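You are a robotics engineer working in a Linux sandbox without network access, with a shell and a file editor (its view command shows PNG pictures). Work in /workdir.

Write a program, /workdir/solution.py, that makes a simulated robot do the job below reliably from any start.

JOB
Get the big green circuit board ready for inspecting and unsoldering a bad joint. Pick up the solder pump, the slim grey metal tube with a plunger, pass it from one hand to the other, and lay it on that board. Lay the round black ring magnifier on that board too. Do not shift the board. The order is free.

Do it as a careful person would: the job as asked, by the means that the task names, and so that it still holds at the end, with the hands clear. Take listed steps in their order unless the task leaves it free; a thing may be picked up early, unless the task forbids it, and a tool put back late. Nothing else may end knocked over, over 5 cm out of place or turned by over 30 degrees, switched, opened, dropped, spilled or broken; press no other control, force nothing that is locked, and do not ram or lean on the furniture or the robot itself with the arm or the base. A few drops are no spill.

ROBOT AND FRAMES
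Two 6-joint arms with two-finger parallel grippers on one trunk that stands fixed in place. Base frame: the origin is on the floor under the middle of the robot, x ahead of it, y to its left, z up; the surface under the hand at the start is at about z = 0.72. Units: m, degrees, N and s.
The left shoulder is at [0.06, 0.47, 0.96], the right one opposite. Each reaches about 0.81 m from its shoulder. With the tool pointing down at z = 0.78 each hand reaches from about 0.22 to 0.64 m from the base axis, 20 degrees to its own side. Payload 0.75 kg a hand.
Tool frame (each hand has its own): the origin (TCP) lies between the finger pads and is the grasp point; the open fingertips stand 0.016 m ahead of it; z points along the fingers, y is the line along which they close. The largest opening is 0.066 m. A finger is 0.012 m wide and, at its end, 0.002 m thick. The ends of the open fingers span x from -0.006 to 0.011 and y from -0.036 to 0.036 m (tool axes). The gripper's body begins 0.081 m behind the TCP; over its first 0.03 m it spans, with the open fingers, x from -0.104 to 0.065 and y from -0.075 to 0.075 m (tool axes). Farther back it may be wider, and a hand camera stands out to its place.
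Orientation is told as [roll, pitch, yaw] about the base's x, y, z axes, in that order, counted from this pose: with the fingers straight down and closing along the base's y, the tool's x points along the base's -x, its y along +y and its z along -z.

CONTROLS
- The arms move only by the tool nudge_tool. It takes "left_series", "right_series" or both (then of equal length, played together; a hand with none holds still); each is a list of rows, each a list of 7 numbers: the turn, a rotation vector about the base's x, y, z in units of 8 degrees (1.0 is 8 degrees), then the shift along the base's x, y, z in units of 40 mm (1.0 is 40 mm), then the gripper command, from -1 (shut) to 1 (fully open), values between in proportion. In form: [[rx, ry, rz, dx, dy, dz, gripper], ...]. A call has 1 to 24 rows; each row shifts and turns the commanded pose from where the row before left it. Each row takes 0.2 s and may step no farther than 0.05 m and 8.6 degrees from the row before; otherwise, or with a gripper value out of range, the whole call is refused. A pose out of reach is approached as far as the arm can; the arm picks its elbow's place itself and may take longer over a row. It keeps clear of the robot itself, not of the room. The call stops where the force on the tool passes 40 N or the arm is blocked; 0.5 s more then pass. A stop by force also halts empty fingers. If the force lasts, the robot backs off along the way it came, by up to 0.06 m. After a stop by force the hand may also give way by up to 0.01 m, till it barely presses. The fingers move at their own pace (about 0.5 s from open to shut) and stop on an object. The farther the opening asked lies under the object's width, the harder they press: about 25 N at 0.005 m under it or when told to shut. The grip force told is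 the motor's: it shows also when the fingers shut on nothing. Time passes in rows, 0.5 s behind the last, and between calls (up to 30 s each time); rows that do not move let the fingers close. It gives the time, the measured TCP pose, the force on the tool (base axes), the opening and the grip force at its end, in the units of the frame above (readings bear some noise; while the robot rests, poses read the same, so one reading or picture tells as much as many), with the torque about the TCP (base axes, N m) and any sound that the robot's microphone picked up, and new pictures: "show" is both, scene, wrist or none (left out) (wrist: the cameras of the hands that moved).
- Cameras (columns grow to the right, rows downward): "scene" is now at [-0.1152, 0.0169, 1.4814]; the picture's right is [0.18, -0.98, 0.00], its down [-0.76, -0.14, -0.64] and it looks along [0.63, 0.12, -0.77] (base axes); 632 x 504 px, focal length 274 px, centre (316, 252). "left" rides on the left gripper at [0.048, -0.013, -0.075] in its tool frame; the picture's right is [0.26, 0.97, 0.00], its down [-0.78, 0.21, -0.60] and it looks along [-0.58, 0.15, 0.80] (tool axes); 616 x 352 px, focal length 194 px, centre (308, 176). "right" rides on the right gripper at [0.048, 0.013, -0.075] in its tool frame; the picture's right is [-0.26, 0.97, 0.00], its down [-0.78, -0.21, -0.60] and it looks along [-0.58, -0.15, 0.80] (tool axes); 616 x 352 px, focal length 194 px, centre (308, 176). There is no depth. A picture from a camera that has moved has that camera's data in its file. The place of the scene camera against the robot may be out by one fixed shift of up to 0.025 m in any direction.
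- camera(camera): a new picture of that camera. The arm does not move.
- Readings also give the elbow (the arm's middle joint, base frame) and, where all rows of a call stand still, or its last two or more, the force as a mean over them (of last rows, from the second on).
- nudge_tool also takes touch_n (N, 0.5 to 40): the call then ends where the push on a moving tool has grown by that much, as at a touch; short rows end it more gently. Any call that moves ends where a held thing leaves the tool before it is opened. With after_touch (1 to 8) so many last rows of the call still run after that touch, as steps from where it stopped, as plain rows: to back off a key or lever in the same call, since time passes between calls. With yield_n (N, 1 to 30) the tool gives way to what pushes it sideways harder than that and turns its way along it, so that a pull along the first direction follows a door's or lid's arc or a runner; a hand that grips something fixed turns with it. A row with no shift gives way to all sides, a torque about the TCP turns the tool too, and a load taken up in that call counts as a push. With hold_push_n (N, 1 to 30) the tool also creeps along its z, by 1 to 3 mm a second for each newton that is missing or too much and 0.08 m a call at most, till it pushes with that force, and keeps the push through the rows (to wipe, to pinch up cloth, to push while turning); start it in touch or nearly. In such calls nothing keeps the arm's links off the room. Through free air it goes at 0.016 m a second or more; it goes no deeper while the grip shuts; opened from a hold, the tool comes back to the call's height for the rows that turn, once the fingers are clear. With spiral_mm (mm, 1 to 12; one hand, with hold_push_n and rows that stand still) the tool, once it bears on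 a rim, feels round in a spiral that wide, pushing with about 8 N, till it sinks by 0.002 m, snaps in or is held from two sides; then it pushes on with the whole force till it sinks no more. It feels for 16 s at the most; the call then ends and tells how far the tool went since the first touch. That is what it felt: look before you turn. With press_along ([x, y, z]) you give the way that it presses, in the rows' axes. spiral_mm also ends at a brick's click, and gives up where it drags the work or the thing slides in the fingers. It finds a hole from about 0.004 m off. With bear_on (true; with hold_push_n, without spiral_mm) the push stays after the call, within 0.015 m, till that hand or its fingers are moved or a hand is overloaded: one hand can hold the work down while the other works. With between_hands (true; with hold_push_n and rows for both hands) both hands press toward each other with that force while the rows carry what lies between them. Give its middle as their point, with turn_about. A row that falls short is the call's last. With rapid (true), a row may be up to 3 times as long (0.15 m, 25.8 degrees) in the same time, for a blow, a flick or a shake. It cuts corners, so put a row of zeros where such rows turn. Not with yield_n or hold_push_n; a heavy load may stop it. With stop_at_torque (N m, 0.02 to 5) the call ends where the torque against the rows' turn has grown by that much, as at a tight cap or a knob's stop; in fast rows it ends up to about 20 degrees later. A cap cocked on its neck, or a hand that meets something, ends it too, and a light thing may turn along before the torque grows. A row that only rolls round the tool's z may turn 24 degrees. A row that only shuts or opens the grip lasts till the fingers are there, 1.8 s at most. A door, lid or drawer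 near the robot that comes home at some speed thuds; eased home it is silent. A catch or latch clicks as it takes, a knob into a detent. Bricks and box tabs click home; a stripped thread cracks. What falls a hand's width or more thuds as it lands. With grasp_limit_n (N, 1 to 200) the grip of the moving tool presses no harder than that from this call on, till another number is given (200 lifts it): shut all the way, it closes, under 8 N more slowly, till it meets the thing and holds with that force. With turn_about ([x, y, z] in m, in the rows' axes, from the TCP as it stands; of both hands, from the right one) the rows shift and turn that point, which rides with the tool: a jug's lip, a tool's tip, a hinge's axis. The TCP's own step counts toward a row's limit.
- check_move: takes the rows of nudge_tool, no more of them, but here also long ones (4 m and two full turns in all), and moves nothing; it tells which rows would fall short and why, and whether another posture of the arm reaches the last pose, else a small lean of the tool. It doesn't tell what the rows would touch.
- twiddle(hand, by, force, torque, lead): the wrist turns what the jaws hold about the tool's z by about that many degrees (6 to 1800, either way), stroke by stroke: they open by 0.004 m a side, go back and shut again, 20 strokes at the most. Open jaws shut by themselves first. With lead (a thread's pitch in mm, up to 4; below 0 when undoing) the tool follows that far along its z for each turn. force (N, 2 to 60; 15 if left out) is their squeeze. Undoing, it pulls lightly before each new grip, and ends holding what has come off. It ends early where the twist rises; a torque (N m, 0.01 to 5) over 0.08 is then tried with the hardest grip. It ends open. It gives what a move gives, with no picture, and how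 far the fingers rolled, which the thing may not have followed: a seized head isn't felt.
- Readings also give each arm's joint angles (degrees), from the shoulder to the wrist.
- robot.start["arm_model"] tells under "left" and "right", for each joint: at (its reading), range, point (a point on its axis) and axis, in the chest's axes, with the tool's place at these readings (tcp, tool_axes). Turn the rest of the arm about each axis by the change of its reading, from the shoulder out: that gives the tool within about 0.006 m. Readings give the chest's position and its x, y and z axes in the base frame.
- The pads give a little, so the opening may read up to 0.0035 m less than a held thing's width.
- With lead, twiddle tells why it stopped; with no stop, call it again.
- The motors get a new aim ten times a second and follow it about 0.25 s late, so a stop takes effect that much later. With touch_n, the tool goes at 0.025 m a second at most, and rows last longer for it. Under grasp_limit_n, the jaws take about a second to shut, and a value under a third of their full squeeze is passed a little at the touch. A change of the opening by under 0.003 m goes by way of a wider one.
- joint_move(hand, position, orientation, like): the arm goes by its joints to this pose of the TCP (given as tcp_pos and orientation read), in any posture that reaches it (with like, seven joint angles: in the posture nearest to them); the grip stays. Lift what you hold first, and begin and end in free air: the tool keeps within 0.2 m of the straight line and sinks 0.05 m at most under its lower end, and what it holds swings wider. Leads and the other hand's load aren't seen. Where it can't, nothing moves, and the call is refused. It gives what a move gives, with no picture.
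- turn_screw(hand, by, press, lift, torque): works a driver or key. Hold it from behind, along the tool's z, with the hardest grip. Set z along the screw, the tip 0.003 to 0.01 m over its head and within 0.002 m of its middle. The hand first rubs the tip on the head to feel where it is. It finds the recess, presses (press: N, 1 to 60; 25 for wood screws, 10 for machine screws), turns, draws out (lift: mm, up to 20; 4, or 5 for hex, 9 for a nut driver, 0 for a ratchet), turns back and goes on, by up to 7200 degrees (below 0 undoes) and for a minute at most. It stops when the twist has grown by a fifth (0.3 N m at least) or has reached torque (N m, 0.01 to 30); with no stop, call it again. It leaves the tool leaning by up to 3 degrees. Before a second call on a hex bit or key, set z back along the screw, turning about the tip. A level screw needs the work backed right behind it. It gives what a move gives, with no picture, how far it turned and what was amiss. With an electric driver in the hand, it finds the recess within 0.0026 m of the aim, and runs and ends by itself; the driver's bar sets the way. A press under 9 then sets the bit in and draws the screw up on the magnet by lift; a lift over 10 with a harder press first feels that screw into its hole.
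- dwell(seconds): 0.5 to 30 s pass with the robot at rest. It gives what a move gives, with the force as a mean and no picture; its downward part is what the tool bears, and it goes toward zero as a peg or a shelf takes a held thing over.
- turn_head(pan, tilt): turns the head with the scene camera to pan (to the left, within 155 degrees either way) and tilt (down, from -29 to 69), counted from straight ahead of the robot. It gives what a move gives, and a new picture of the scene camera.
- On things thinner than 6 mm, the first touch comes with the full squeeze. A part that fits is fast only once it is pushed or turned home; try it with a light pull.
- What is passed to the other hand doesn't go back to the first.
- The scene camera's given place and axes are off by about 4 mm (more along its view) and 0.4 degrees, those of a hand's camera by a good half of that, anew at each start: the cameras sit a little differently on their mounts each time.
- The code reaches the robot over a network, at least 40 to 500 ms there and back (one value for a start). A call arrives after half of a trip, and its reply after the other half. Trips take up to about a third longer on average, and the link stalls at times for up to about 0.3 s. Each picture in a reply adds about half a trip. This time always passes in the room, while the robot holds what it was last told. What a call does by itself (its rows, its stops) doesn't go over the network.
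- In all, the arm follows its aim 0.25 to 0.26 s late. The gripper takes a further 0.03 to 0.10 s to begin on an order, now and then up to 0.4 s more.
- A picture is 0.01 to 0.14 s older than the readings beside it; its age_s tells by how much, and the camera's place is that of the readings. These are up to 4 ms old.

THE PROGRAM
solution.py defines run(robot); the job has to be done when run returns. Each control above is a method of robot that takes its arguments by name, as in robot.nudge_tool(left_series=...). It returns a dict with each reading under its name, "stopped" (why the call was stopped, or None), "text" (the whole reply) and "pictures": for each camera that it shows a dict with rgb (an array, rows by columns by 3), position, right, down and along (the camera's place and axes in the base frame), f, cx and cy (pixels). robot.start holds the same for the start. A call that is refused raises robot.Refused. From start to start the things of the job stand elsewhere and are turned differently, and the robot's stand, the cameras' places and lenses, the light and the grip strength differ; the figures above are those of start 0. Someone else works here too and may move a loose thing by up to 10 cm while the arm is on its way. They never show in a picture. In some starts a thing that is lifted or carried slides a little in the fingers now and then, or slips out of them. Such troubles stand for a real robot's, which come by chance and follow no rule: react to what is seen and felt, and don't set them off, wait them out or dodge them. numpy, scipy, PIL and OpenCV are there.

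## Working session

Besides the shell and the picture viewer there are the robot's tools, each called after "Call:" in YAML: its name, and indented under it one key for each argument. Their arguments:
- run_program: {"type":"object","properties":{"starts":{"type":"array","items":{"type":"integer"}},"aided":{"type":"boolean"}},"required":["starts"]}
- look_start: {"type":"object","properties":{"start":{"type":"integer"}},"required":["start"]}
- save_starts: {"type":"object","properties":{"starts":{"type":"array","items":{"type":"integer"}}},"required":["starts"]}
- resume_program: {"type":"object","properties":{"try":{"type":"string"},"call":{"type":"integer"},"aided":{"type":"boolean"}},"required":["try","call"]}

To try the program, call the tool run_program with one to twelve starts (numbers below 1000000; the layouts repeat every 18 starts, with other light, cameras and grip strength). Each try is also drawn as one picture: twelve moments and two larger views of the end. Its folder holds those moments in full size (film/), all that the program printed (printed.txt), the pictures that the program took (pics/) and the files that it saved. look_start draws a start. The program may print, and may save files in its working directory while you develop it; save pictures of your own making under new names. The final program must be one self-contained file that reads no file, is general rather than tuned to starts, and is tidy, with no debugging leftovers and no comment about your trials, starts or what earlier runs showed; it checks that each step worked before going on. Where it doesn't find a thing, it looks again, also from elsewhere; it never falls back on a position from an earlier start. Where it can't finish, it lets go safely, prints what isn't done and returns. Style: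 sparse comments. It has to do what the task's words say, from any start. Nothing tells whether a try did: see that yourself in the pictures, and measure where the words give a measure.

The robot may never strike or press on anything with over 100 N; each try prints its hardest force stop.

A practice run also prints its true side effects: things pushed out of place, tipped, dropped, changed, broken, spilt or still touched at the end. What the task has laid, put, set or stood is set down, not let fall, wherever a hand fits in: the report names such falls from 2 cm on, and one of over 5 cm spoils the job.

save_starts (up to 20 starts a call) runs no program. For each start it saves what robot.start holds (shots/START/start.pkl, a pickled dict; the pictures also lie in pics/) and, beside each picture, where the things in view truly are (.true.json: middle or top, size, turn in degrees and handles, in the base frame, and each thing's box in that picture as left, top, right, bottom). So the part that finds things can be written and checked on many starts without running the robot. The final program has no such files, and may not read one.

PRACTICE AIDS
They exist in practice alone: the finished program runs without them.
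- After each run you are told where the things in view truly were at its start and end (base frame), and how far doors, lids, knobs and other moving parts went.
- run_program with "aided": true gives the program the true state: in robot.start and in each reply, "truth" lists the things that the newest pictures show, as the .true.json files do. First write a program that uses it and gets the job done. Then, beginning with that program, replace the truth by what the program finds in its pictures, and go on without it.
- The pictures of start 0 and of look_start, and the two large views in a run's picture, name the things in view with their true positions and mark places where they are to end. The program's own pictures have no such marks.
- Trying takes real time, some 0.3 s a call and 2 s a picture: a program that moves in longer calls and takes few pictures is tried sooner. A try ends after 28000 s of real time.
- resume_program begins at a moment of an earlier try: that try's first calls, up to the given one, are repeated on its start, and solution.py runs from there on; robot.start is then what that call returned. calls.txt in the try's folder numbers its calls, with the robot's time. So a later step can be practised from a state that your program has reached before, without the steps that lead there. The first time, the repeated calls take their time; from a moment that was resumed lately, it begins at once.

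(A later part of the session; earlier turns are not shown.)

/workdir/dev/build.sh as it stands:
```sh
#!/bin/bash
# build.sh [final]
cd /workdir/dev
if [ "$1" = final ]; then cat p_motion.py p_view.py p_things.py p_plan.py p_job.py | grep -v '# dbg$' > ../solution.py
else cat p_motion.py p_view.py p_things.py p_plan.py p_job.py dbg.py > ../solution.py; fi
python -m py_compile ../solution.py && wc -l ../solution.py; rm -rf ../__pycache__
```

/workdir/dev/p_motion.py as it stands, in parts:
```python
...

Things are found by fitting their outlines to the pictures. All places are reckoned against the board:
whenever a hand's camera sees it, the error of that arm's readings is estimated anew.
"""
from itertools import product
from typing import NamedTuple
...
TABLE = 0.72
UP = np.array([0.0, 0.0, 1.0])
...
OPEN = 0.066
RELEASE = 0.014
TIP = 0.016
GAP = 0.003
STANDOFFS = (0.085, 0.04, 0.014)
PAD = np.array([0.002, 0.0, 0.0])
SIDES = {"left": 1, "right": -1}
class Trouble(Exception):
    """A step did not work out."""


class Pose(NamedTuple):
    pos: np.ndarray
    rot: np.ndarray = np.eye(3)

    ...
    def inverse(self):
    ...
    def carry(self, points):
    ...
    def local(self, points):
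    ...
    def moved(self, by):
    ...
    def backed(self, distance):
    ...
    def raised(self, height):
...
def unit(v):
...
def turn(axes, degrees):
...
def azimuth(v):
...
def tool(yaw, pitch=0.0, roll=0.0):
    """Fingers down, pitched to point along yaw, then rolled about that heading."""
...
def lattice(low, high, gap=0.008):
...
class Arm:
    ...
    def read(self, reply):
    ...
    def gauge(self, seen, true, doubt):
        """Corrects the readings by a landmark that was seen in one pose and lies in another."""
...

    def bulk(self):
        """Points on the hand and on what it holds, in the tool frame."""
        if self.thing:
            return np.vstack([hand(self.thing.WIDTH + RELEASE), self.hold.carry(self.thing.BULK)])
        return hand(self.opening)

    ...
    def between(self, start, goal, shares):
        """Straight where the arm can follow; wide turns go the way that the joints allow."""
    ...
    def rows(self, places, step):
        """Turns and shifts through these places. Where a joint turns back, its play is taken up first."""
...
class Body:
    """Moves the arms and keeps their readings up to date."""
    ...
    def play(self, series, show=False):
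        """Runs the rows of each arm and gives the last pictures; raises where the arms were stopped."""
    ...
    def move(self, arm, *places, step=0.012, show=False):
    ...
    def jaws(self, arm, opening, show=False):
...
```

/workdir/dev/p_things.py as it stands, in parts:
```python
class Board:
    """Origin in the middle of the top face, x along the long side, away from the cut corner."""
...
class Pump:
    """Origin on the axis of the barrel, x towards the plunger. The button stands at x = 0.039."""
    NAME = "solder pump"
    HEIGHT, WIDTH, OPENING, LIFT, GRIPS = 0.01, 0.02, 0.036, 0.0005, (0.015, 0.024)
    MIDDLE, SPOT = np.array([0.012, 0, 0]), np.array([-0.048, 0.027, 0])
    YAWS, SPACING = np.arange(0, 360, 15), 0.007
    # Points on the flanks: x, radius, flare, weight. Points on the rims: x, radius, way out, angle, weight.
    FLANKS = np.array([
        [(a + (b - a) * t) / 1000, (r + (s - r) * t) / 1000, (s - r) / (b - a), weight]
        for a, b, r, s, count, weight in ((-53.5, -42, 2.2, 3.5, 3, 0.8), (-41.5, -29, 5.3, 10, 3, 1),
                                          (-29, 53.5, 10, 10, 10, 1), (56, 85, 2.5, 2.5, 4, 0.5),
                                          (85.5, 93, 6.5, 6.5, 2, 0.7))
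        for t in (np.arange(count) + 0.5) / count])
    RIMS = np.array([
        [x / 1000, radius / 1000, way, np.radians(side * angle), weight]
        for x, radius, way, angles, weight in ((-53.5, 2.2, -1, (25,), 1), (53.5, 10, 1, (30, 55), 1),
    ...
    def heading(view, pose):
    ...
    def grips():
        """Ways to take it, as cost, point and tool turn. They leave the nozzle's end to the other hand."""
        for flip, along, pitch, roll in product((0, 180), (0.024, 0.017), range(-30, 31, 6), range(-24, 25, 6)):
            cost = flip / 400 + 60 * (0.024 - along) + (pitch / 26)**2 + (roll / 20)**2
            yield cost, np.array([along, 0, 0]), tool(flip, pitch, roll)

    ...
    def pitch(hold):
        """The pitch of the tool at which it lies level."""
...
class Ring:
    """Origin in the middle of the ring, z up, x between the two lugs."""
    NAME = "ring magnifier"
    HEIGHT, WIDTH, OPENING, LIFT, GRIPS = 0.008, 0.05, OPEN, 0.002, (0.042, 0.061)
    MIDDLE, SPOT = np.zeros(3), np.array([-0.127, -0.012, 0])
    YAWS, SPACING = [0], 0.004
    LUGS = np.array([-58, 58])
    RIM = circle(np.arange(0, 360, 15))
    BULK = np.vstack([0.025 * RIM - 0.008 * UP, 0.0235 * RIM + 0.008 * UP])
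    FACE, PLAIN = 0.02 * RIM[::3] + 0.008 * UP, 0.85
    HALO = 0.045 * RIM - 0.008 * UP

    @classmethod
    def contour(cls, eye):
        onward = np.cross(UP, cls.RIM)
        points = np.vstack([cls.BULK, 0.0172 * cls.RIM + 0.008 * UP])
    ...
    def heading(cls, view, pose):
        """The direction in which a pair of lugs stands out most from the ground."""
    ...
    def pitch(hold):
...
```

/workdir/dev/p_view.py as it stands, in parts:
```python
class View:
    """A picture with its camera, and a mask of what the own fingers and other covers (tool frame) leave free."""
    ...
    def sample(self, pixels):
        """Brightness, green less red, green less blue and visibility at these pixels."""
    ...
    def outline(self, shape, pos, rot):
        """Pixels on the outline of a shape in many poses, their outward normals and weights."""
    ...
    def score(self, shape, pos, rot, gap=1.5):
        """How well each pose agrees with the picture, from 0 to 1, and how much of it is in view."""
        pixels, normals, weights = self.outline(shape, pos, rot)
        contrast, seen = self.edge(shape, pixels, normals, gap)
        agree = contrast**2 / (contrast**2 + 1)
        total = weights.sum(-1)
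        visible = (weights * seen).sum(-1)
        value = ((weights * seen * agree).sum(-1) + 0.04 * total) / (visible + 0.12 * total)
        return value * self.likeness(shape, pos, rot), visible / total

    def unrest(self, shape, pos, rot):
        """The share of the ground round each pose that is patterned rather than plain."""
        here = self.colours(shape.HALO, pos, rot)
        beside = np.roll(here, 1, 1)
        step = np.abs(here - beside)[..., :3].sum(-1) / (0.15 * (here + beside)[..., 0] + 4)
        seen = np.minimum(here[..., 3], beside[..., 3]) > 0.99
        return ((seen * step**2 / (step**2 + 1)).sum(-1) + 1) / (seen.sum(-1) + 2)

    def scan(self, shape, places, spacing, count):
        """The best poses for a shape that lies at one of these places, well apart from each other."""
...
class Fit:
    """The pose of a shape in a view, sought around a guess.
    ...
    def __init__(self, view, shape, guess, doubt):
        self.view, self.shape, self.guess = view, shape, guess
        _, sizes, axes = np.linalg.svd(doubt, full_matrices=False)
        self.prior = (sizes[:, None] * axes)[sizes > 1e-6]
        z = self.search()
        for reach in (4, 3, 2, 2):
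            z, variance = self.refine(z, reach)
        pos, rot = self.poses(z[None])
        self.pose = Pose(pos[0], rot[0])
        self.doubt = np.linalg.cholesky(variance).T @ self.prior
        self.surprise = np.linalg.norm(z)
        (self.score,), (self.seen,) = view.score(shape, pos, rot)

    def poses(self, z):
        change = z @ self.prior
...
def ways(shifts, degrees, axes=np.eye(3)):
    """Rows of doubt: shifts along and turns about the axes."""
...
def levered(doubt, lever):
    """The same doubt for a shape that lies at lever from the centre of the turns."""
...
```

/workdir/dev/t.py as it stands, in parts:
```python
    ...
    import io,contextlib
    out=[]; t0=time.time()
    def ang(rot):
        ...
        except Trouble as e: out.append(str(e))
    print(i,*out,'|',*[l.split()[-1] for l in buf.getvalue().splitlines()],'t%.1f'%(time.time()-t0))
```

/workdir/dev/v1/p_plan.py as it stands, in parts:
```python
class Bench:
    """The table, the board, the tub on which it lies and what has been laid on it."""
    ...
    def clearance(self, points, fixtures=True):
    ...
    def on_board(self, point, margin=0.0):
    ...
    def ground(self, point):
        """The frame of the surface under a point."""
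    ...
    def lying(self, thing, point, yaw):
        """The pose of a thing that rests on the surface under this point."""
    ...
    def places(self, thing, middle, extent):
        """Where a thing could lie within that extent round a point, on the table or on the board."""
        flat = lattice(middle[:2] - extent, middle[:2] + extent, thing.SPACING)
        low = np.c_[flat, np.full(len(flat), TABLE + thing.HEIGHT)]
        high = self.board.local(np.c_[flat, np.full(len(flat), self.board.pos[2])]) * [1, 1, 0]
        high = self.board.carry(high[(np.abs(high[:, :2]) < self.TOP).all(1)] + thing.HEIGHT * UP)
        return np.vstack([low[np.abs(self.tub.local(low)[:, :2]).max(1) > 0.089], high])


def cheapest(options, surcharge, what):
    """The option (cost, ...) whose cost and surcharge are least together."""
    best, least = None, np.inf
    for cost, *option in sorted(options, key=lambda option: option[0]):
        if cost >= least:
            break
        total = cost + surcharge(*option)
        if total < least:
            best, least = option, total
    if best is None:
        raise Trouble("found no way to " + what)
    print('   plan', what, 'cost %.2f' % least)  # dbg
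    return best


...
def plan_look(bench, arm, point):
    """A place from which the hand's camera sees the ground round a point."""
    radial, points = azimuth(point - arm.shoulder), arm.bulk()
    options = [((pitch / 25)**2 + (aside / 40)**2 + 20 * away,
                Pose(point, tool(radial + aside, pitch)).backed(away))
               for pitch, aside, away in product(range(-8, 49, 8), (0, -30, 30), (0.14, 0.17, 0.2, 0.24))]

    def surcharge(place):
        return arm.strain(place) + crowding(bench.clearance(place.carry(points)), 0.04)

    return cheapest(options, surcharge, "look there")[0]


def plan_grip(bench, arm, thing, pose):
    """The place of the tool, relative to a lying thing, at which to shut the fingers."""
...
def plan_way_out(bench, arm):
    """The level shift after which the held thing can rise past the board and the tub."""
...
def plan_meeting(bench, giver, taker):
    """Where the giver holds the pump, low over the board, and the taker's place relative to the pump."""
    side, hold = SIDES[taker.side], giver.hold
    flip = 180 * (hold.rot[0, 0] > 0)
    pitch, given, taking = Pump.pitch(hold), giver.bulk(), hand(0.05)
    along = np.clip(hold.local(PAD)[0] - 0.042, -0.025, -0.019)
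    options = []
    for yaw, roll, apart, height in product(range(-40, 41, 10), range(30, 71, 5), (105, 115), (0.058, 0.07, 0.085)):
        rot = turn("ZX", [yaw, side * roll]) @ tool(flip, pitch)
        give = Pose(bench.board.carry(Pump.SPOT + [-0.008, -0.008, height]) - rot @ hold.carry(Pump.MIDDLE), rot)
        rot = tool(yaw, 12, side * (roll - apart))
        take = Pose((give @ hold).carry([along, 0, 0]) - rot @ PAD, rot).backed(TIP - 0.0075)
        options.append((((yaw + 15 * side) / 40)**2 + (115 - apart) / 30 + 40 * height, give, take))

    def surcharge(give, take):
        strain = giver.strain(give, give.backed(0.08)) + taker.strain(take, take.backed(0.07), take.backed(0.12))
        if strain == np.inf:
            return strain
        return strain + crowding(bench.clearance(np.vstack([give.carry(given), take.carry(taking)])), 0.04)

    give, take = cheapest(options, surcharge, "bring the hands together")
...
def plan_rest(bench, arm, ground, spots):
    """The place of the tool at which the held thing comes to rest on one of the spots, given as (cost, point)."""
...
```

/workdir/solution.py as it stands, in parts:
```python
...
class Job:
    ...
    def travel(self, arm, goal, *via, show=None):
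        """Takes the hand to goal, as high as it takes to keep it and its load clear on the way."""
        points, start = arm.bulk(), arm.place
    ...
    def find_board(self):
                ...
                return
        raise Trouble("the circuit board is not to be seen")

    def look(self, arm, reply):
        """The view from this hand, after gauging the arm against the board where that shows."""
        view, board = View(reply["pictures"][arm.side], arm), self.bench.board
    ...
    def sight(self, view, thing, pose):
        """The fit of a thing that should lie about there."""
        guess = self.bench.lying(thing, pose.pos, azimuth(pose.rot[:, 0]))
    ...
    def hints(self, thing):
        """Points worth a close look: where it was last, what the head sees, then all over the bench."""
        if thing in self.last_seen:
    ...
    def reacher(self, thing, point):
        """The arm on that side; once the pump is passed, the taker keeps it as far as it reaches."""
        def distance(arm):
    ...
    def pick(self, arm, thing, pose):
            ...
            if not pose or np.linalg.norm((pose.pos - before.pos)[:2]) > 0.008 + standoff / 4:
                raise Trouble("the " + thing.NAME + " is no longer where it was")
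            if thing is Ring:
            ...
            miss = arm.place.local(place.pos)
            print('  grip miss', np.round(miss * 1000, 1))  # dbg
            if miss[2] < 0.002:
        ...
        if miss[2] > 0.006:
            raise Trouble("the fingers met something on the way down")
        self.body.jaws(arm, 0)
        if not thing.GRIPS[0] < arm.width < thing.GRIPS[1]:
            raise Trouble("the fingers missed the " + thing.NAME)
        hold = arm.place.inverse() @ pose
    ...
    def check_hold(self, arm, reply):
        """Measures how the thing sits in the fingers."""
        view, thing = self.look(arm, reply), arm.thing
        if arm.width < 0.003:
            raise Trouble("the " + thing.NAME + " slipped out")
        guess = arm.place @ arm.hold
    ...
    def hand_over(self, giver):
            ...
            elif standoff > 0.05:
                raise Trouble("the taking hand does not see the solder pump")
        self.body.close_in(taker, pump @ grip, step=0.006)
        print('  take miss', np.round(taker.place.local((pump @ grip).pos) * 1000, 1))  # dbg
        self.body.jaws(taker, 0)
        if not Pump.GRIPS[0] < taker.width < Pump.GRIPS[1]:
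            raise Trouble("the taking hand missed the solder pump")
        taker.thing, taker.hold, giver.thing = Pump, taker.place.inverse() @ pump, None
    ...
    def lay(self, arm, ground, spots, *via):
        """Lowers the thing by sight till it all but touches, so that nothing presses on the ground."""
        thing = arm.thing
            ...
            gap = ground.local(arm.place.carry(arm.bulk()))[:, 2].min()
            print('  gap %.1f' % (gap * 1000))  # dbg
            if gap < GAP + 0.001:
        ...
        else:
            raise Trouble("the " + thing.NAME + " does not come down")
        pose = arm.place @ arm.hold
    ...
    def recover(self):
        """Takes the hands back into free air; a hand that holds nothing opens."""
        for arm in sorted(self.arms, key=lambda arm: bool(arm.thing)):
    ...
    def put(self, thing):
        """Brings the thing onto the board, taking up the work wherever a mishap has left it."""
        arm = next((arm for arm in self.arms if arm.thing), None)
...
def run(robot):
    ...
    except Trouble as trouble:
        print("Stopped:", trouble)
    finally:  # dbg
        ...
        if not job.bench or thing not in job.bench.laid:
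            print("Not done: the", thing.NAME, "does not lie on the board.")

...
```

```bash
cd /workdir/dev; python - <<'EOF'
s=open('p_view.py').read()
s=s.replace('''        """How well each pose agrees with the picture, from 0 to 1, and how much of it is in view."""''','''        """How well each pose agrees with the picture, from 0 to 1, and what share of it is in view."""''')
s=s.replace('''    def unrest(self, shape, pos, rot):
        """The share of the ground round each pose that is patterned rather than plain."""''','''    def extent(self, shape, pose):
        """The weight of the outline that is in view."""
        pixels, _, weights = self.outline(shape, pose.pos[None], pose.rot[None])
        return (weights * self.sample(pixels)[..., 3]).sum()

    def unrest(self, shape, pos, rot):
        """The share of the ground round each pose that is patterned rather than plain."""''')
s=s.replace('''        (self.score,), (self.seen,) = view.score(shape, pos, rot)
''','''        (self.score,), (self.seen,) = view.score(shape, pos, rot)
        self.unrest = view.unrest(shape, pos, rot)[0]
''')
open('p_view.py','w').write(s)

s=open('p_things.py').read()
s=s.replace('''0.01, 0.02, 0.036, 0.0005, (0.015, 0.024)''','''0.01, 0.02, 0.036, 0.0015, (0.015, 0.024)''')
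s=s.replace('''    YAWS, SPACING = np.arange(0, 360, 15), 0.007
''','''    YAWS, SPACING = np.arange(0, 360, 15), 0.007
    ENDS = (Pose(np.zeros(3)), Pose(np.array([0.028, 0, 0]), turn("z", 180)))
''')
s=s.replace('''    YAWS, SPACING = [0], 0.004
''','''    YAWS, SPACING = [0], 0.004
    ENDS = (Pose(np.zeros(3)),)
''')
s=s.replace('''product((0, 180), (0.024, 0.017), range(-30, 31, 6), range(-24, 25, 6)):
            cost = flip / 400 + 60 * (0.024 - along)''','''product((0, 180), (0.021, 0.016), range(-30, 31, 6), range(-24, 25, 6)):
            cost = flip / 400 + 80 * (0.021 - along)''')
open('p_things.py','w').write(s)

s=open('p_plan.py').read()
s=s.replace('''        """Where a thing could lie within that extent round a point, on the table or on the board."""''','''        """Where a thing could lie within that extent round a point: on the table, and on the board."""''')
s=s.replace('''        return np.vstack([low[np.abs(self.tub.local(low)[:, :2]).max(1) > 0.089], high])''','''        return low[np.abs(self.tub.local(low)[:, :2]).max(1) > 0.089], high''')
s=s.replace('''                Pose(point, tool(radial + aside, pitch)).backed(away))''','''                Pose(point, tool(radial + aside, pitch)) @ Pose(np.array([0.03, 0, -away])))''')
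s=s.replace(".backed(TIP - 0.0075)",".backed(TIP - 0.009)")
s=s.replace("    print('   plan', what, 'cost %.2f' % least)  # dbg","    note('   plan', what, 'cost %.2f' % least)  # dbg")
open('p_plan.py','w').write(s)
EOF
cat > p_job.py <<'EOF'


class Job:
    def __init__(self, robot):
        self.robot, self.body = robot, Body(robot)
        self.arms = self.body.arms
        self.bench = self.taker = None
        self.last_seen, self.origin = {}, {}

    def other(self, arm):
        return self.arms[arm is self.arms[0]]

    def travel(self, arm, goal, *via, show=False):
        """Takes the hand to goal, as high as it takes to keep it and its load clear on the way."""
        points, start = arm.bulk(), arm.place
        for height in np.arange(TABLE + 0.08, TABLE + 0.34, 0.02):
            stops = [place.raised(height) for place in (start, *via, goal)]
            way = [place for a, b in zip(stops, stops[1:]) for place in arm.between(a, b, np.linspace(0, 1, 9))]
            swept = np.vstack([place.carry(points) for place in way])
            if swept[:, 2].min() > TABLE + 0.05 and self.bench.clearance(swept) > 0.035:
                break
        if height > start.pos[2] + 0.005:
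            self.body.move(arm, stops[0], step=0.02)
        return self.body.move(arm, *stops[1:], *[goal] * bool(height > goal.pos[2]), step=0.025, show=show)

    @staticmethod
    def home(arm):
        side = SIDES[arm.side]
        return Pose(np.array([0.36, 0.36 * side, 1.02]), tool(-10 * side, 0, -30 * side))

    def park(self, arm):
        if np.linalg.norm(arm.place.pos - self.home(arm).pos) > 0.06:
            self.travel(arm, self.home(arm))

    def find_board(self):
        if self.bench:
            for arm in self.arms:
                self.park(arm)
        pictures = self.body.play({arm: arm.rows([self.home(arm)], 0.025) for arm in self.arms}, True)
        places = lattice([0.25, -0.4, TABLE + Board.HEIGHT], [0.75, 0.4, TABLE + Board.HEIGHT], 0.015)
        fits = []
        for pan, tilt in ((0, 48), (-15, 40), (15, 56)):
            view = View(self.robot.turn_head(pan=pan, tilt=tilt)["pictures"]["scene"])
            fits += [Fit(view, Board, Pose(guess.pos, guess.rot @ turn("ZYX", [flip, *Board.SLOPE])),
                         ways([0.012, 0.012, 0.005], [0.5, 0.5, 3]))
                     for guess in view.scan(Board, places, 0.015, 2) for flip in (0, 180)]
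            fit = max(fits, key=lambda fit: fit.score, default=None)
            note('board', [round(float(f.score), 2) for f in fits])  # dbg
            if fit and fit.score > 0.5:
                break
        if not fit or fit.score < 0.35:
            raise Trouble("the circuit board is not to be seen")
        self.bench = Bench(Pose(np.r_[fit.pose.pos[:2], TABLE + Board.HEIGHT],
                                turn("ZYX", [azimuth(fit.pose.rot[:, 0]), *Board.SLOPE])))
        for arm in self.arms:
            self.look(arm, pictures)

    def look(self, arm, pictures):
        """The view from this hand, after gauging the arm against the board where that shows."""
        board, load = self.bench.board, [arm.hold.carry(arm.thing.BULK)] if arm.thing else []
        view = View(pictures[arm.side], arm, *load)
        if view.extent(Board, board) > 12:
            fit = Fit(view, Board, board, arm.doubt(board.pos))
            if fit.score > 0.33:
                arm.gauge(fit.pose, board, fit.doubt)
            dbg(self, fit, fit.score > 0.33)  # dbg
        return View(pictures[arm.side], arm)

    def merit(self, fit):
        """On the plain table, a fit in the midst of clutter is suspect."""
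        return fit.score - (0.15 if self.bench.on_board(fit.pose.pos) else 0.7 * fit.unrest) - (fit.seen < 0.4)

    def sight(self, view, thing, pose):
        """The fit of a thing that should lie about there."""
        guess = self.bench.lying(thing, pose.pos, azimuth(pose.rot[:, 0]))
        doubt = ways([0.006, 0.004, 0.001], [0, 0, 5], guess.rot)
        fit = Fit(view, thing, guess, np.vstack([doubt, view.arm.doubt(guess.pos)]) if view.arm else doubt)
        dbg(self, fit, self.merit(fit) > 0.35)  # dbg
        return fit

    def spot(self, view, thing, middle, extent):
        """Fits of what looks most like the thing round that point, the best first."""
        guesses = [guess for places, count in zip(self.bench.places(thing, middle, extent), (3, 1))
                   for guess in view.scan(thing, places, thing.SPACING, count)]
        fits = [max((self.sight(view, thing, guess @ end) for end in thing.ENDS), key=self.merit) for guess in guesses]
        return sorted(fits, key=self.merit, reverse=True)

    def hints(self, thing):
        """Points worth a close look: where it was last, what the head sees, then all over the bench."""
        if thing in self.last_seen:
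            yield self.last_seen.pop(thing)
        for pan, tilt in ((0, 48), (10, 56)):
            for arm in self.arms:
                self.park(arm)
            view = View(self.robot.turn_head(pan=pan, tilt=tilt)["pictures"]["scene"])
            for fit in self.spot(view, thing, np.array([0.46, 0]), np.array([0.24, 0.56]))[:2]:
                yield fit.pose.pos
        yield self.bench.board.carry(thing.SPOT)
        for y, x in product((-0.36, -0.2, 0.2, 0.36), (0.38, 0.55)):
            yield np.array([x, y, TABLE])

    def reacher(self, thing, point):
        """The arm on that side; once the pump is passed, the taker keeps it as far as it reaches."""
        def distance(arm):
            return np.linalg.norm((point - arm.shoulder)[:2])

        if thing is Pump and self.taker:
            return self.taker if distance(self.taker) < 0.7 else self.other(self.taker)
        return min(self.arms, key=distance)

    def view_of(self, arm, point):
        self.park(self.other(arm))
        place = plan_look(self.bench, arm, point)
        arm.opening = OPEN
        return self.look(arm, self.travel(arm, place, show=True))

    def find(self, thing):
        """The pose of the thing, taken from a close view that has it in the middle."""
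        for hint in self.hints(thing):
            for _ in range(3):
                point = self.bench.lying(thing, hint, 0).pos
                try:
                    view = self.view_of(self.reacher(thing, point), point)
                except Unplanned:
                    break
                fit = next(iter(self.spot(view, thing, point, 0.16)), None)
                if not fit or self.merit(fit) < 0.3:
                    break
                hint = self.last_seen[thing] = fit.pose.carry(thing.MIDDLE)
                if np.linalg.norm((hint - point)[:2]) < 0.05:
                    if self.merit(fit) < 0.4:
                        break
                    return self.bench.lying(thing, fit.pose.pos, thing.heading(view, fit.pose))
        raise Trouble("the " + thing.NAME + " is not to be seen")

    def follow(self, view, thing, pose, doubt):
        """The pose of a thing that is being closed in on. Someone may have moved it meanwhile."""
        fit = Fit(view, thing, pose, np.vstack([doubt, ways([0.005, 0.003, 0], [0, 0, 2], pose.rot)]))
        dbg(self, fit, fit.score > 0.45)  # dbg
        if fit.score < 0.45:
            raise Trouble("the " + thing.NAME + " is no longer where it was")
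        yaw = azimuth((fit.pose if thing is Pump else pose).rot[:, 0])
        return Pose(fit.pose.pos, self.bench.lying(thing, pose.pos, yaw).rot)

    def pick(self, arm, thing, pose):
        self.park(self.other(arm))
        self.origin.setdefault(thing, pose.carry(thing.MIDDLE))
        arm.opening = thing.OPENING
        for _ in range(3):
            before, grip = pose, plan_grip(self.bench, arm, thing, pose)
            view = self.look(arm, self.travel(arm, (pose @ grip).backed(STANDOFFS[0]), show=True))
            pose = self.follow(view, thing, pose, arm.doubt(pose.pos))
            if np.linalg.norm((pose.pos - before.pos)[:2]) < 0.012:
                break
        for standoff in STANDOFFS[1:]:
            view = View(self.body.move(arm, (pose @ grip).backed(standoff), show=True)[arm.side], arm)
            pose = self.follow(view, thing, pose, ways([0.002, 0.002, 0.003], [2.5, 2.5, 0]))
        place = pose @ grip
        self.body.move(arm, place, step=0.006)
        miss = arm.place.local(place.pos)
        note('  grip miss', np.round(miss * 1000, 1))  # dbg
        if np.abs(miss).max() > 0.003:
            self.body.move(arm, place.backed(max(miss[2] - 0.003, 0)), step=0.006)
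            miss = arm.place.local(place.pos)
            note('  grip miss', np.round(miss * 1000, 1))  # dbg
        if miss[2] > 0.007:
            raise Trouble("the fingers met something on the way down")
        self.body.jaws(arm, 0)
        if not thing.GRIPS[0] < arm.width < thing.GRIPS[1]:
            raise Trouble("the fingers missed the " + thing.NAME)
        hold = arm.place.inverse() @ pose
        arm.thing, arm.hold = thing, hold.moved(-hold.carry(grip.pos * [1, 0, 0]) * [0, 1, 0])
        out = np.zeros(3) if self.bench.on_board(pose.pos) else plan_way_out(self.bench, arm)
        way = [0.008 * UP, 0.01 * UP + out] * bool(out.any()) + [0.04 * UP + out]
        self.body.move(arm, *map(arm.place.moved, way))

    def check_hold(self, arm, pictures=None):
        """Measures how the thing sits in the fingers, and gives the fit."""
        view, thing = self.look(arm, pictures or self.robot.camera(camera=arm.side)["pictures"]), arm.thing
        if arm.width < 0.003:
            raise Trouble("the " + thing.NAME + " slipped out")
        guess = arm.place @ arm.hold
        doubt = ways([0.006, 0.0015, 0.003], [1.5, 7, 1.5], arm.place.rot)
        fit = Fit(view, thing, guess, levered(doubt, guess.pos - arm.place.pos))
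        dbg(self, fit, fit.score > 0.4, True)  # dbg
        if fit.score > 0.4:
            arm.hold = arm.place.inverse() @ fit.pose

    def hand_over(self, giver):
        taker = self.other(giver)
        self.check_hold(giver)
        for _ in range(3):
            if not 0.009 < giver.hold.local(PAD)[0] < 0.05:
                self.set_down(giver)
                raise Trouble("the solder pump left no room for the other hand")
            hold, (give, grip) = giver.hold, plan_meeting(self.bench, giver, taker)
            self.check_hold(giver, self.travel(giver, give, show=True))
            if np.linalg.norm(giver.hold.pos - hold.pos) < 0.005 and abs(Pump.pitch(giver.hold) - Pump.pitch(hold)) < 7:
                break
        pump = held = giver.place @ giver.hold
        doubt = np.vstack([giver.doubt(held.pos), ways([0.003, 0.002, 0.002], [0, 2, 2], held.rot)])
        taker.opening = 0.05
        self.travel(taker, (pump @ grip).backed(0.12))
        for standoff in (0.07, 0.03, 0.01):
            view = self.look(taker, self.body.move(taker, (pump @ grip).backed(standoff), show=True))
            fit = Fit(view, Pump, held, np.vstack([doubt, taker.doubt(held.pos)]))
            dbg(self, fit, fit.score > 0.38)  # dbg
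            if fit.score < 0.38 or giver.width < Pump.GRIPS[0]:
                raise Trouble("the taking hand does not see the solder pump")
            pump = fit.pose
        for _ in range(2):
            self.body.move(taker, pump @ grip, step=0.006)
            miss = taker.place.local((pump @ grip).pos)
            note('  take miss', np.round(miss * 1000, 1))  # dbg
            if np.abs(miss).max() < 0.0025:
                break
        self.body.jaws(taker, 0)
        if not Pump.GRIPS[0] < taker.width < Pump.GRIPS[1]:
            raise Trouble("the taking hand missed the solder pump")
        hold = taker.place.inverse() @ pump
        taker.thing, taker.hold = Pump, hold.moved(-hold.carry(grip.pos * [1, 0, 0]) * [0, 1, 0])
        giver.thing, self.taker = None, taker
        self.body.jaws(giver, 0.05)
        self.body.move(giver, giver.place.backed(0.09), step=0.02)
        self.park(giver)

    def lay(self, arm, ground, spots, *via):
        """Lowers the thing by sight till it all but touches, so that nothing presses on the ground."""
        thing = arm.thing
        self.check_hold(arm)
        rest = plan_rest(self.bench, arm, ground, spots)
        self.check_hold(arm, self.travel(arm, rest.moved(0.045 * UP), *(Pose(p, rest.rot) for p in via), show=True))
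        if ground is self.bench.board and arm.gauged is not arm.reading:
            self.find_board()
            raise Trouble("the circuit board was not where it had been seen")
        rest = plan_rest(self.bench, arm, ground, spots)
        self.check_hold(arm, self.body.move(arm, rest.moved(0.025 * UP), show=True))
        for _ in range(8):
            gap = ground.local(arm.place.carry(arm.bulk()))[:, 2].min()
            note('  gap %.1f' % (gap * 1000))  # dbg
            if gap < GAP + 0.001:
                break
            down = min(gap - GAP, max(0.7 * (gap - GAP), 0.004))
            self.check_hold(arm, self.body.move(arm, arm.place.moved(-down * UP), step=0.006, show=True))
        else:
            raise Trouble("the " + thing.NAME + " does not come down")
        pose = arm.place @ arm.hold
        arm.thing, self.last_seen[thing] = None, pose.carry(thing.MIDDLE)
        self.body.jaws(arm, arm.width + RELEASE)
        self.body.move(arm, arm.place.moved(0.06 * UP))
        return pose

    def set_down(self, arm):
        """Puts the held thing back on the table where it came from."""
        spot = self.origin[arm.thing] * [1, 1, 0]
        away = unit((spot - self.bench.tub.pos) * [1, 1, 0])
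        self.lay(arm, Pose(TABLE * UP), [(40 * far, spot + far * away) for far in (0, 0.02, 0.04)])

    def lay_on_board(self, arm):
        thing, board = arm.thing, self.bench.board
        spots = [(0, thing.SPOT)] + [(0.5 + 40 * np.linalg.norm(spot - thing.SPOT), spot) for spot in Board.BORNE]
        round_tub = board.local(arm.place.pos)[1] > 0.1
        via = [np.r_[board.carry([-0.17, 0.17, 0])[:2], TABLE]] * bool(round_tub)
        pose = self.lay(arm, board, spots, *via)
        self.bench.laid[thing] = pose
        self.inspect(arm)

    def inspect(self, arm):
        """Checks that all that was laid lies on the board."""
        laid = self.bench.laid
        middle = np.mean([pose.carry(thing.MIDDLE) for thing, pose in laid.items()], axis=0)
        view = self.view_of(arm, middle)
        for thing, pose in list(laid.items()):
            fit = self.sight(view, thing, pose)
            if fit.score < 0.45:
                fit = next(iter(self.spot(view, thing, pose.pos, 0.08)), fit)
            if fit.score > 0.45 and self.bench.on_board(fit.pose.carry(thing.MIDDLE), 0.015):
                laid[thing] = fit.pose
            else:
                del laid[thing]
                print("The", thing.NAME, "is not seen on the board.")

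    def recover(self):
        """Takes the hands back into free air; a hand that holds nothing opens."""
        for arm in sorted(self.arms, key=lambda arm: bool(arm.thing)):
            if arm.thing:
                self.body.jaws(arm, 0)
            if arm.thing and arm.width < 0.003:
                self.last_seen[arm.thing], arm.thing = arm.place.pos, None
            if not arm.thing and arm.opening == 0:
                self.body.jaws(arm, max(arm.width + RELEASE, 0.036))
            if arm.place.pos[2] < TABLE + 0.22:
                self.body.move(arm, arm.place.moved(0.04 * UP) if arm.thing else arm.place.backed(0.06))
            if self.other(arm).thing:
                self.park(arm)

    def put(self, thing):
        """Brings the thing onto the board, taking up the work wherever a mishap has left it."""
        arm = next((arm for arm in self.arms if arm.thing), None)
        if not arm:
            pose = self.find(thing)
            arm = self.reacher(thing, pose.pos)
            self.pick(arm, thing, pose)
        if thing is Pump and arm is not self.taker:
            self.hand_over(arm)
            arm = self.taker
        self.lay_on_board(arm)

    def attempt(self, step, *arguments):
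        try:
            return step(*arguments)
        except Trouble as trouble:
            print("Setback:", trouble)
            note('## SETBACK', len(self.robot.log) - 1, trouble)  # dbg
        for _ in range(3):
            with suppress(Trouble):
                return self.recover()

    def work(self):
        self.find_board()
        for thing in (Pump, Ring, Pump):
            for _ in range(5):
                if thing not in self.bench.laid:
                    self.attempt(self.put, thing)
            for arm in self.arms:
                if arm.thing:
                    self.attempt(self.set_down, arm)
            if any(arm.thing for arm in self.arms):
                raise Trouble("the " + thing.NAME + " cannot be set down")
        for arm in self.arms:
            self.attempt(self.park, arm)


def run(robot):
    robot = Rec(robot)  # dbg
    job = Job(robot)
    try:
        job.work()
    except Trouble as trouble:
        print("Stopped:", trouble)
    finally:  # dbg
        dbg_end(job)  # dbg
    for thing in (Pump, Ring):
        if not job.bench or thing not in job.bench.laid:
            print("Not done: the", thing.NAME, "does not lie on the board.")
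EOF
python - <<'EOF'
s=open('/workdir/dev/p_motion.py').read()
s=s.replace('from itertools import product','from contextlib import suppress\nfrom itertools import product')
s=s.replace('''    """A step did not work out."""
''','''    """A step did not work out."""


class Unplanned(Trouble):
    """No way was found to do a step."""
''')
open('/workdir/dev/p_motion.py','w').write(s)
s=open('/workdir/dev/p_plan.py').read()
s=s.replace('raise Trouble("found no way to " + what)','raise Unplanned("found no way to " + what)')
open('/workdir/dev/p_plan.py','w').write(s)
EOF
cat > dbg.py <<'EOF'


import pickle
_NOTES = []
def note(*a): _NOTES.append(' '.join(map(str,a)))
class Rec:
    def __init__(s,robot):
        s._r=robot; s.start=robot.start; s.Refused=robot.Refused; s.log=[('start',{},robot.start)]; s.fits=[]; _NOTES.clear()
    def __getattr__(s,n):
        f=getattr(s._r,n)
        def g(**k):
            r=f(**k); s.log.append((n,k,r)); return r
        return g
def dbg(job, fit, good, held=False):
    view,shape=fit.view,fit.shape
    k=len(job.robot.log)-1; arm=view.arm; side=arm.side if arm else 'scene'
    txt='%d %s %s %.2f u%.2f s%.2f z%.1f%s'%(k,side[0],shape.NAME.split()[-1][:4],fit.score,fit.unrest,fit.seen,fit.surprise,'' if good else ' BAD')
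    if shape is Board: more='bias %s skew %s'%(np.round(arm.bias*1000,1),np.round(Rot.from_matrix(arm.skew).as_rotvec(degrees=True),1))
    elif held: h=arm.place.inverse()@fit.pose; more='hold %s s %.1f pitch %.1f w %.1f'%(np.round(h.pos*1000,1),h.local(PAD)[0]*1000,shape.pitch(h),arm.width*1000)
    else: more='at %s yaw %.0f d %s'%(np.round(fit.pose.pos*1000),azimuth(fit.pose.rot[:,0]),np.round((fit.pose.pos-fit.guess.pos)*1000,1))
    note(txt,more)
    px,_,w=view.outline(shape,fit.pose.pos[None],fit.pose.rot[None])
    job.robot.fits.append(dict(k=k,side=side,shape=shape.NAME,txt=txt,px=px[0][w[0]>0],good=good,pose=tuple(fit.pose),guess=tuple(fit.guess),doubt=fit.doubt,place=tuple(arm.place) if arm else None,score=fit.score,unrest=fit.unrest,seen=fit.seen,held=bool(held),camera=tuple(view.camera),arm=dict(bias=arm.bias,skew=arm.skew,spread=arm.spread,gauged=tuple(arm.gauged)) if arm else None))
def dbg_end(job):
    open('dbg.txt','w').write('\n'.join(_NOTES)+'\n')
    pickle.dump(job.robot.log,open('log.pkl','wb')); pickle.dump((job.robot.fits,tuple(job.bench.board) if job.bench else None),open('fits.pkl','wb'))
EOF
sed -i "s/\*\[l.split()\[-1\] for l in buf.getvalue().splitlines()\]/*[l.split()[-1] for l in _NOTES]/; s/    out=\[\]; t0=time.time()/    out=[]; t0=time.time(); _NOTES.clear()/" t.py
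python t.py; ./build.sh; df -h /workdir | tail -1; du -sh ../runs
```

```text
824
1181 ../solution.py
/dev/vda        252G  2.3G   79G   3% /
512M	../runsTraceback (most recent call last):
  File "/workdir/dev/t.py", line 8, in <module>
    out=[]; t0=time.time(); _NOTES.clear()
                            ^^^^^^
NameError: name '_NOTES' is not defined
```

```bash
cd /workdir/dev; sed -i 's/_NOTES/NOTES/g' dbg.py t.py; python - <<'EOF'
s=open('p_motion.py').read()
s=s.replace('''    def bulk(self):
''','''    def take(self, thing, pose):
        """Notes what the fingers have shut on; they have drawn it to their middle."""
        hold = self.place.inverse() @ pose
        gripped = hold.carry(hold.local(PAD) * thing.AXIS)
        self.thing, self.hold = thing, hold.moved(-gripped * [0, 1, 0])

    def bulk(self):
''')
open('p_motion.py','w').write(s)
s=open('p_things.py').read()
s=s.replace("    MIDDLE, SPOT = np.array([0.012, 0, 0]), np.array([-0.048, 0.027, 0])","    AXIS, MIDDLE, SPOT = np.array([1, 0, 0]), np.array([0.012, 0, 0]), np.array([-0.048, 0.027, 0])")
s=s.replace("    MIDDLE, SPOT = np.zeros(3), np.array([-0.127, -0.012, 0])","    AXIS, MIDDLE, SPOT = np.zeros(3), np.zeros(3), np.array([-0.127, -0.012, 0])")
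open('p_things.py','w').write(s)
s=open('p_job.py').read()
s=s.replace('''        hold = arm.place.inverse() @ pose
        arm.thing, arm.hold = thing, hold.moved(-hold.carry(grip.pos * [1, 0, 0]) * [0, 1, 0])
''','''        arm.take(thing, pose)
''')
s=s.replace('''        hold = taker.place.inverse() @ pump
        taker.thing, taker.hold = Pump, hold.moved(-hold.carry(grip.pos * [1, 0, 0]) * [0, 1, 0])
''','''        taker.take(Pump, pump)
''')
s=s.replace('"""Measures how the thing sits in the fingers, and gives the fit."""','"""Measures how the thing sits in the fingers."""')
open('p_job.py','w').write(s)
EOF
python t.py; ./build.sh
```

```text
824
0 (  -0 p -0 r  0) c118 sl16 out 0 meet( -10 p 12 r-50)z0.877 lay( -29 p 12 r  0)[-48  27  10] ( -58 p 18 r -0) c36 sl16 out 0 lay( -26 p 18 r  0)[-127  -12    8] | 2.80 0.00 0.00 2.82 0.35 2.80 0.16 0.00 0.89 t0.2
1 (  -0 p-12 r 24) c13 sl16 out 15 meet( -10 p 12 r-50)z0.877 lay( -39 p 12 r  0)[-48  27  10] ( 112 p 18 r  0) c100 sl15 out 0 lay( -37 p 18 r  0)[-127  -12    8] | 2.80 5.56 0.42 2.82 0.00 2.80 0.01 0.01 0.21 t0.3
2 (  -0 p -0 r -6) c35 sl12 out 0 meet( -10 p 12 r-50)z0.877 lay( -32 p 12 r  0)[-48  27  10] (  87 p 18 r  0) c76 sl27 out 0 lay( -30 p 18 r  0)[-127  -12    8] | 2.80 0.21 0.12 2.82 0.00 2.80 0.00 0.00 0.50 t0.2
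3 (  -0 p -0 r  0) c156 sl28 out 0 meet( -10 p 12 r-50)z0.877 lay( -35 p 12 r  0)[-48  27  10] (-103 p 18 r  0) c46 sl24 out 0 lay( -33 p 18 r  0)[-127  -12    8] | 2.80 0.00 0.00 2.82 0.50 2.80 0.00 0.00 0.38 t0.2
4 (  -0 p 24 r  0) c21 sl19 out 75 meet( -30 p 12 r-55)z0.877 lay( -35 p 12 r  0)[-48  27  10] ( -87 p 21 r  0) c59 sl8 out 0 lay( -32 p 21 r  0)[-127  -12    8] | 2.80 1.01 1.50 3.01 0.35 2.80 0.69 0.48 0.40 t0.3
5 (  -0 p -6 r -6) c182 sl15 out 0 meet( -10 p 12 r-50)z0.877 lay( -35 p 12 r  0)[-48  27  10] (-133 p 18 r  0) c27 sl21 out 0 lay( -33 p 18 r  0)[-127  -12    8] | 2.80 0.15 0.00 2.82 0.53 2.80 0.02 0.00 0.31 t0.2
6 (  -0 p -0 r 12) c23 sl19 out 0 meet( -20 p 12 r-50)z0.877 lay( -41 p 15 r  0)[-48  27  12] ( -95 p 18 r  0) c80 sl16 out 0 lay( -39 p 18 r -0)[-127  -12    8] | 2.80 0.42 0.00 2.82 1.19 2.80 0.00 0.00 0.45 t0.2
7 (  -0 p -6 r  6) c134 sl18 out 0 meet( -20 p 12 r-50)z0.877 lay( -41 p 15 r  0)[-48  27  12] (  40 p 18 r  0) c109 sl24 out 0 lay( -39 p 18 r  0)[-127  -12    8] | 2.80 0.14 0.00 2.82 1.21 2.80 0.02 0.00 0.45 t0.2
8 (  -0 p -0 r -6) c125 sl11 out 0 meet( -10 p 12 r-50)z0.877 lay( -29 p 12 r  0)[-48  27  10] (-147 p 18 r  0) c204 sl16 out 0 lay( -26 p 18 r  0)[-127  -12    8] | 2.80 0.30 0.21 2.82 0.35 2.80 0.00 0.00 0.87 t0.2
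9 (  -0 p -6 r  0) c23 sl15 out 0 meet( -10 p 12 r-50)z0.877 lay( -39 p 12 r  0)[-48  27  10] ( -83 p 18 r  0) c51 sl16 out 0 lay( -37 p 18 r  0)[-127  -12    8] | 2.80 0.10 0.01 2.82 0.00 2.80 0.02 0.00 0.19 t0.2
10 (  -0 p -0 r 24) c15 sl11 out 15 meet( -10 p 12 r-50)z0.877 lay( -35 p 12 r  0)[-48  27  10] (  89 p 18 r  0) c84 sl21 out 0 lay( -33 p 18 r  0)[-127  -12    8] | 2.80 3.70 0.33 2.82 0.50 2.80 0.00 0.00 0.36 t0.2
11 (  -0 p -0 r  0) c137 sl24 out 0 meet( -10 p 12 r-50)z0.877 lay( -35 p 12 r  0)[-48  27  10] (-132 p 18 r  0) c255 sl21 out 0 lay( -33 p 18 r  0)[-127  -12    8] | 2.80 0.00 0.00 2.82 0.49 2.80 0.00 0.00 0.38 t0.2
12 (  -0 p -0 r 12) c100 sl17 out 0 meet( -10 p 12 r-50)z0.877 lay( -35 p 12 r  0)[-48  27  10] (-157 p 18 r  0) c134 sl20 out 0 lay( -33 p 18 r  0)[-127  -12    8] | 2.80 0.43 0.00 2.82 0.48 2.80 0.00 0.00 0.41 t0.2
13 (  -0 p -0 r  0) c136 sl20 out 0 meet( -10 p 12 r-50)z0.877 lay( -39 p 12 r  0)[-85  40  10] ( -62 p 18 r  0) c51 sl15 out 0 lay( -35 p 21 r  0)[-127  -12    9] | 2.80 0.00 0.00 2.82 2.73 2.80 0.02 0.01 3.51 t0.2
14 (  -0 p -0 r  0) c38 sl20 out 0 meet( -10 p 12 r-50)z0.877 lay( -33 p 12 r  0)[-85  40  10] (  25 p 18 r  0) c201 sl17 out 0 lay( -41 p 21 r  0)[-135  -35    9] | 2.80 0.00 0.00 2.82 2.36 2.80 0.00 0.00 2.31 t0.2
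15 (  -0 p -0 r  6) c38 sl17 out 0 meet( -10 p 12 r-50)z0.877 lay( -32 p 12 r  0)[-48  27  10] (   1 p 18 r  0) c58 sl16 out 0 lay( -30 p 18 r  0)[-127  -12    8] | 2.80 0.09 0.00 2.82 0.00 2.80 0.00 0.00 0.66 t0.2
16 (  -0 p -0 r  0) c172 sl27 out 0 meet( -10 p 12 r-50)z0.877 lay( -35 p 12 r -0)[-48  27  10] ( -65 p 18 r  0) c29 sl13 out 0 lay( -33 p 18 r  0)[-127  -12    8] | 2.80 0.00 0.00 2.82 0.49 2.80 0.06 0.06 0.38 t0.2
17 (  -0 p -0 r  0) c136 sl25 out 0 meet( -10 p 12 r-50)z0.877 lay( -35 p 12 r  0)[-48  27  10] (-150 p 18 r  0) c185 sl20 out 0 lay( -33 p 18 r  0)[-127  -12    8] | 2.80 0.00 0.00 2.82 0.49 2.80 0.00 0.00 0.38 t0.2
1185 ../solution.py
```

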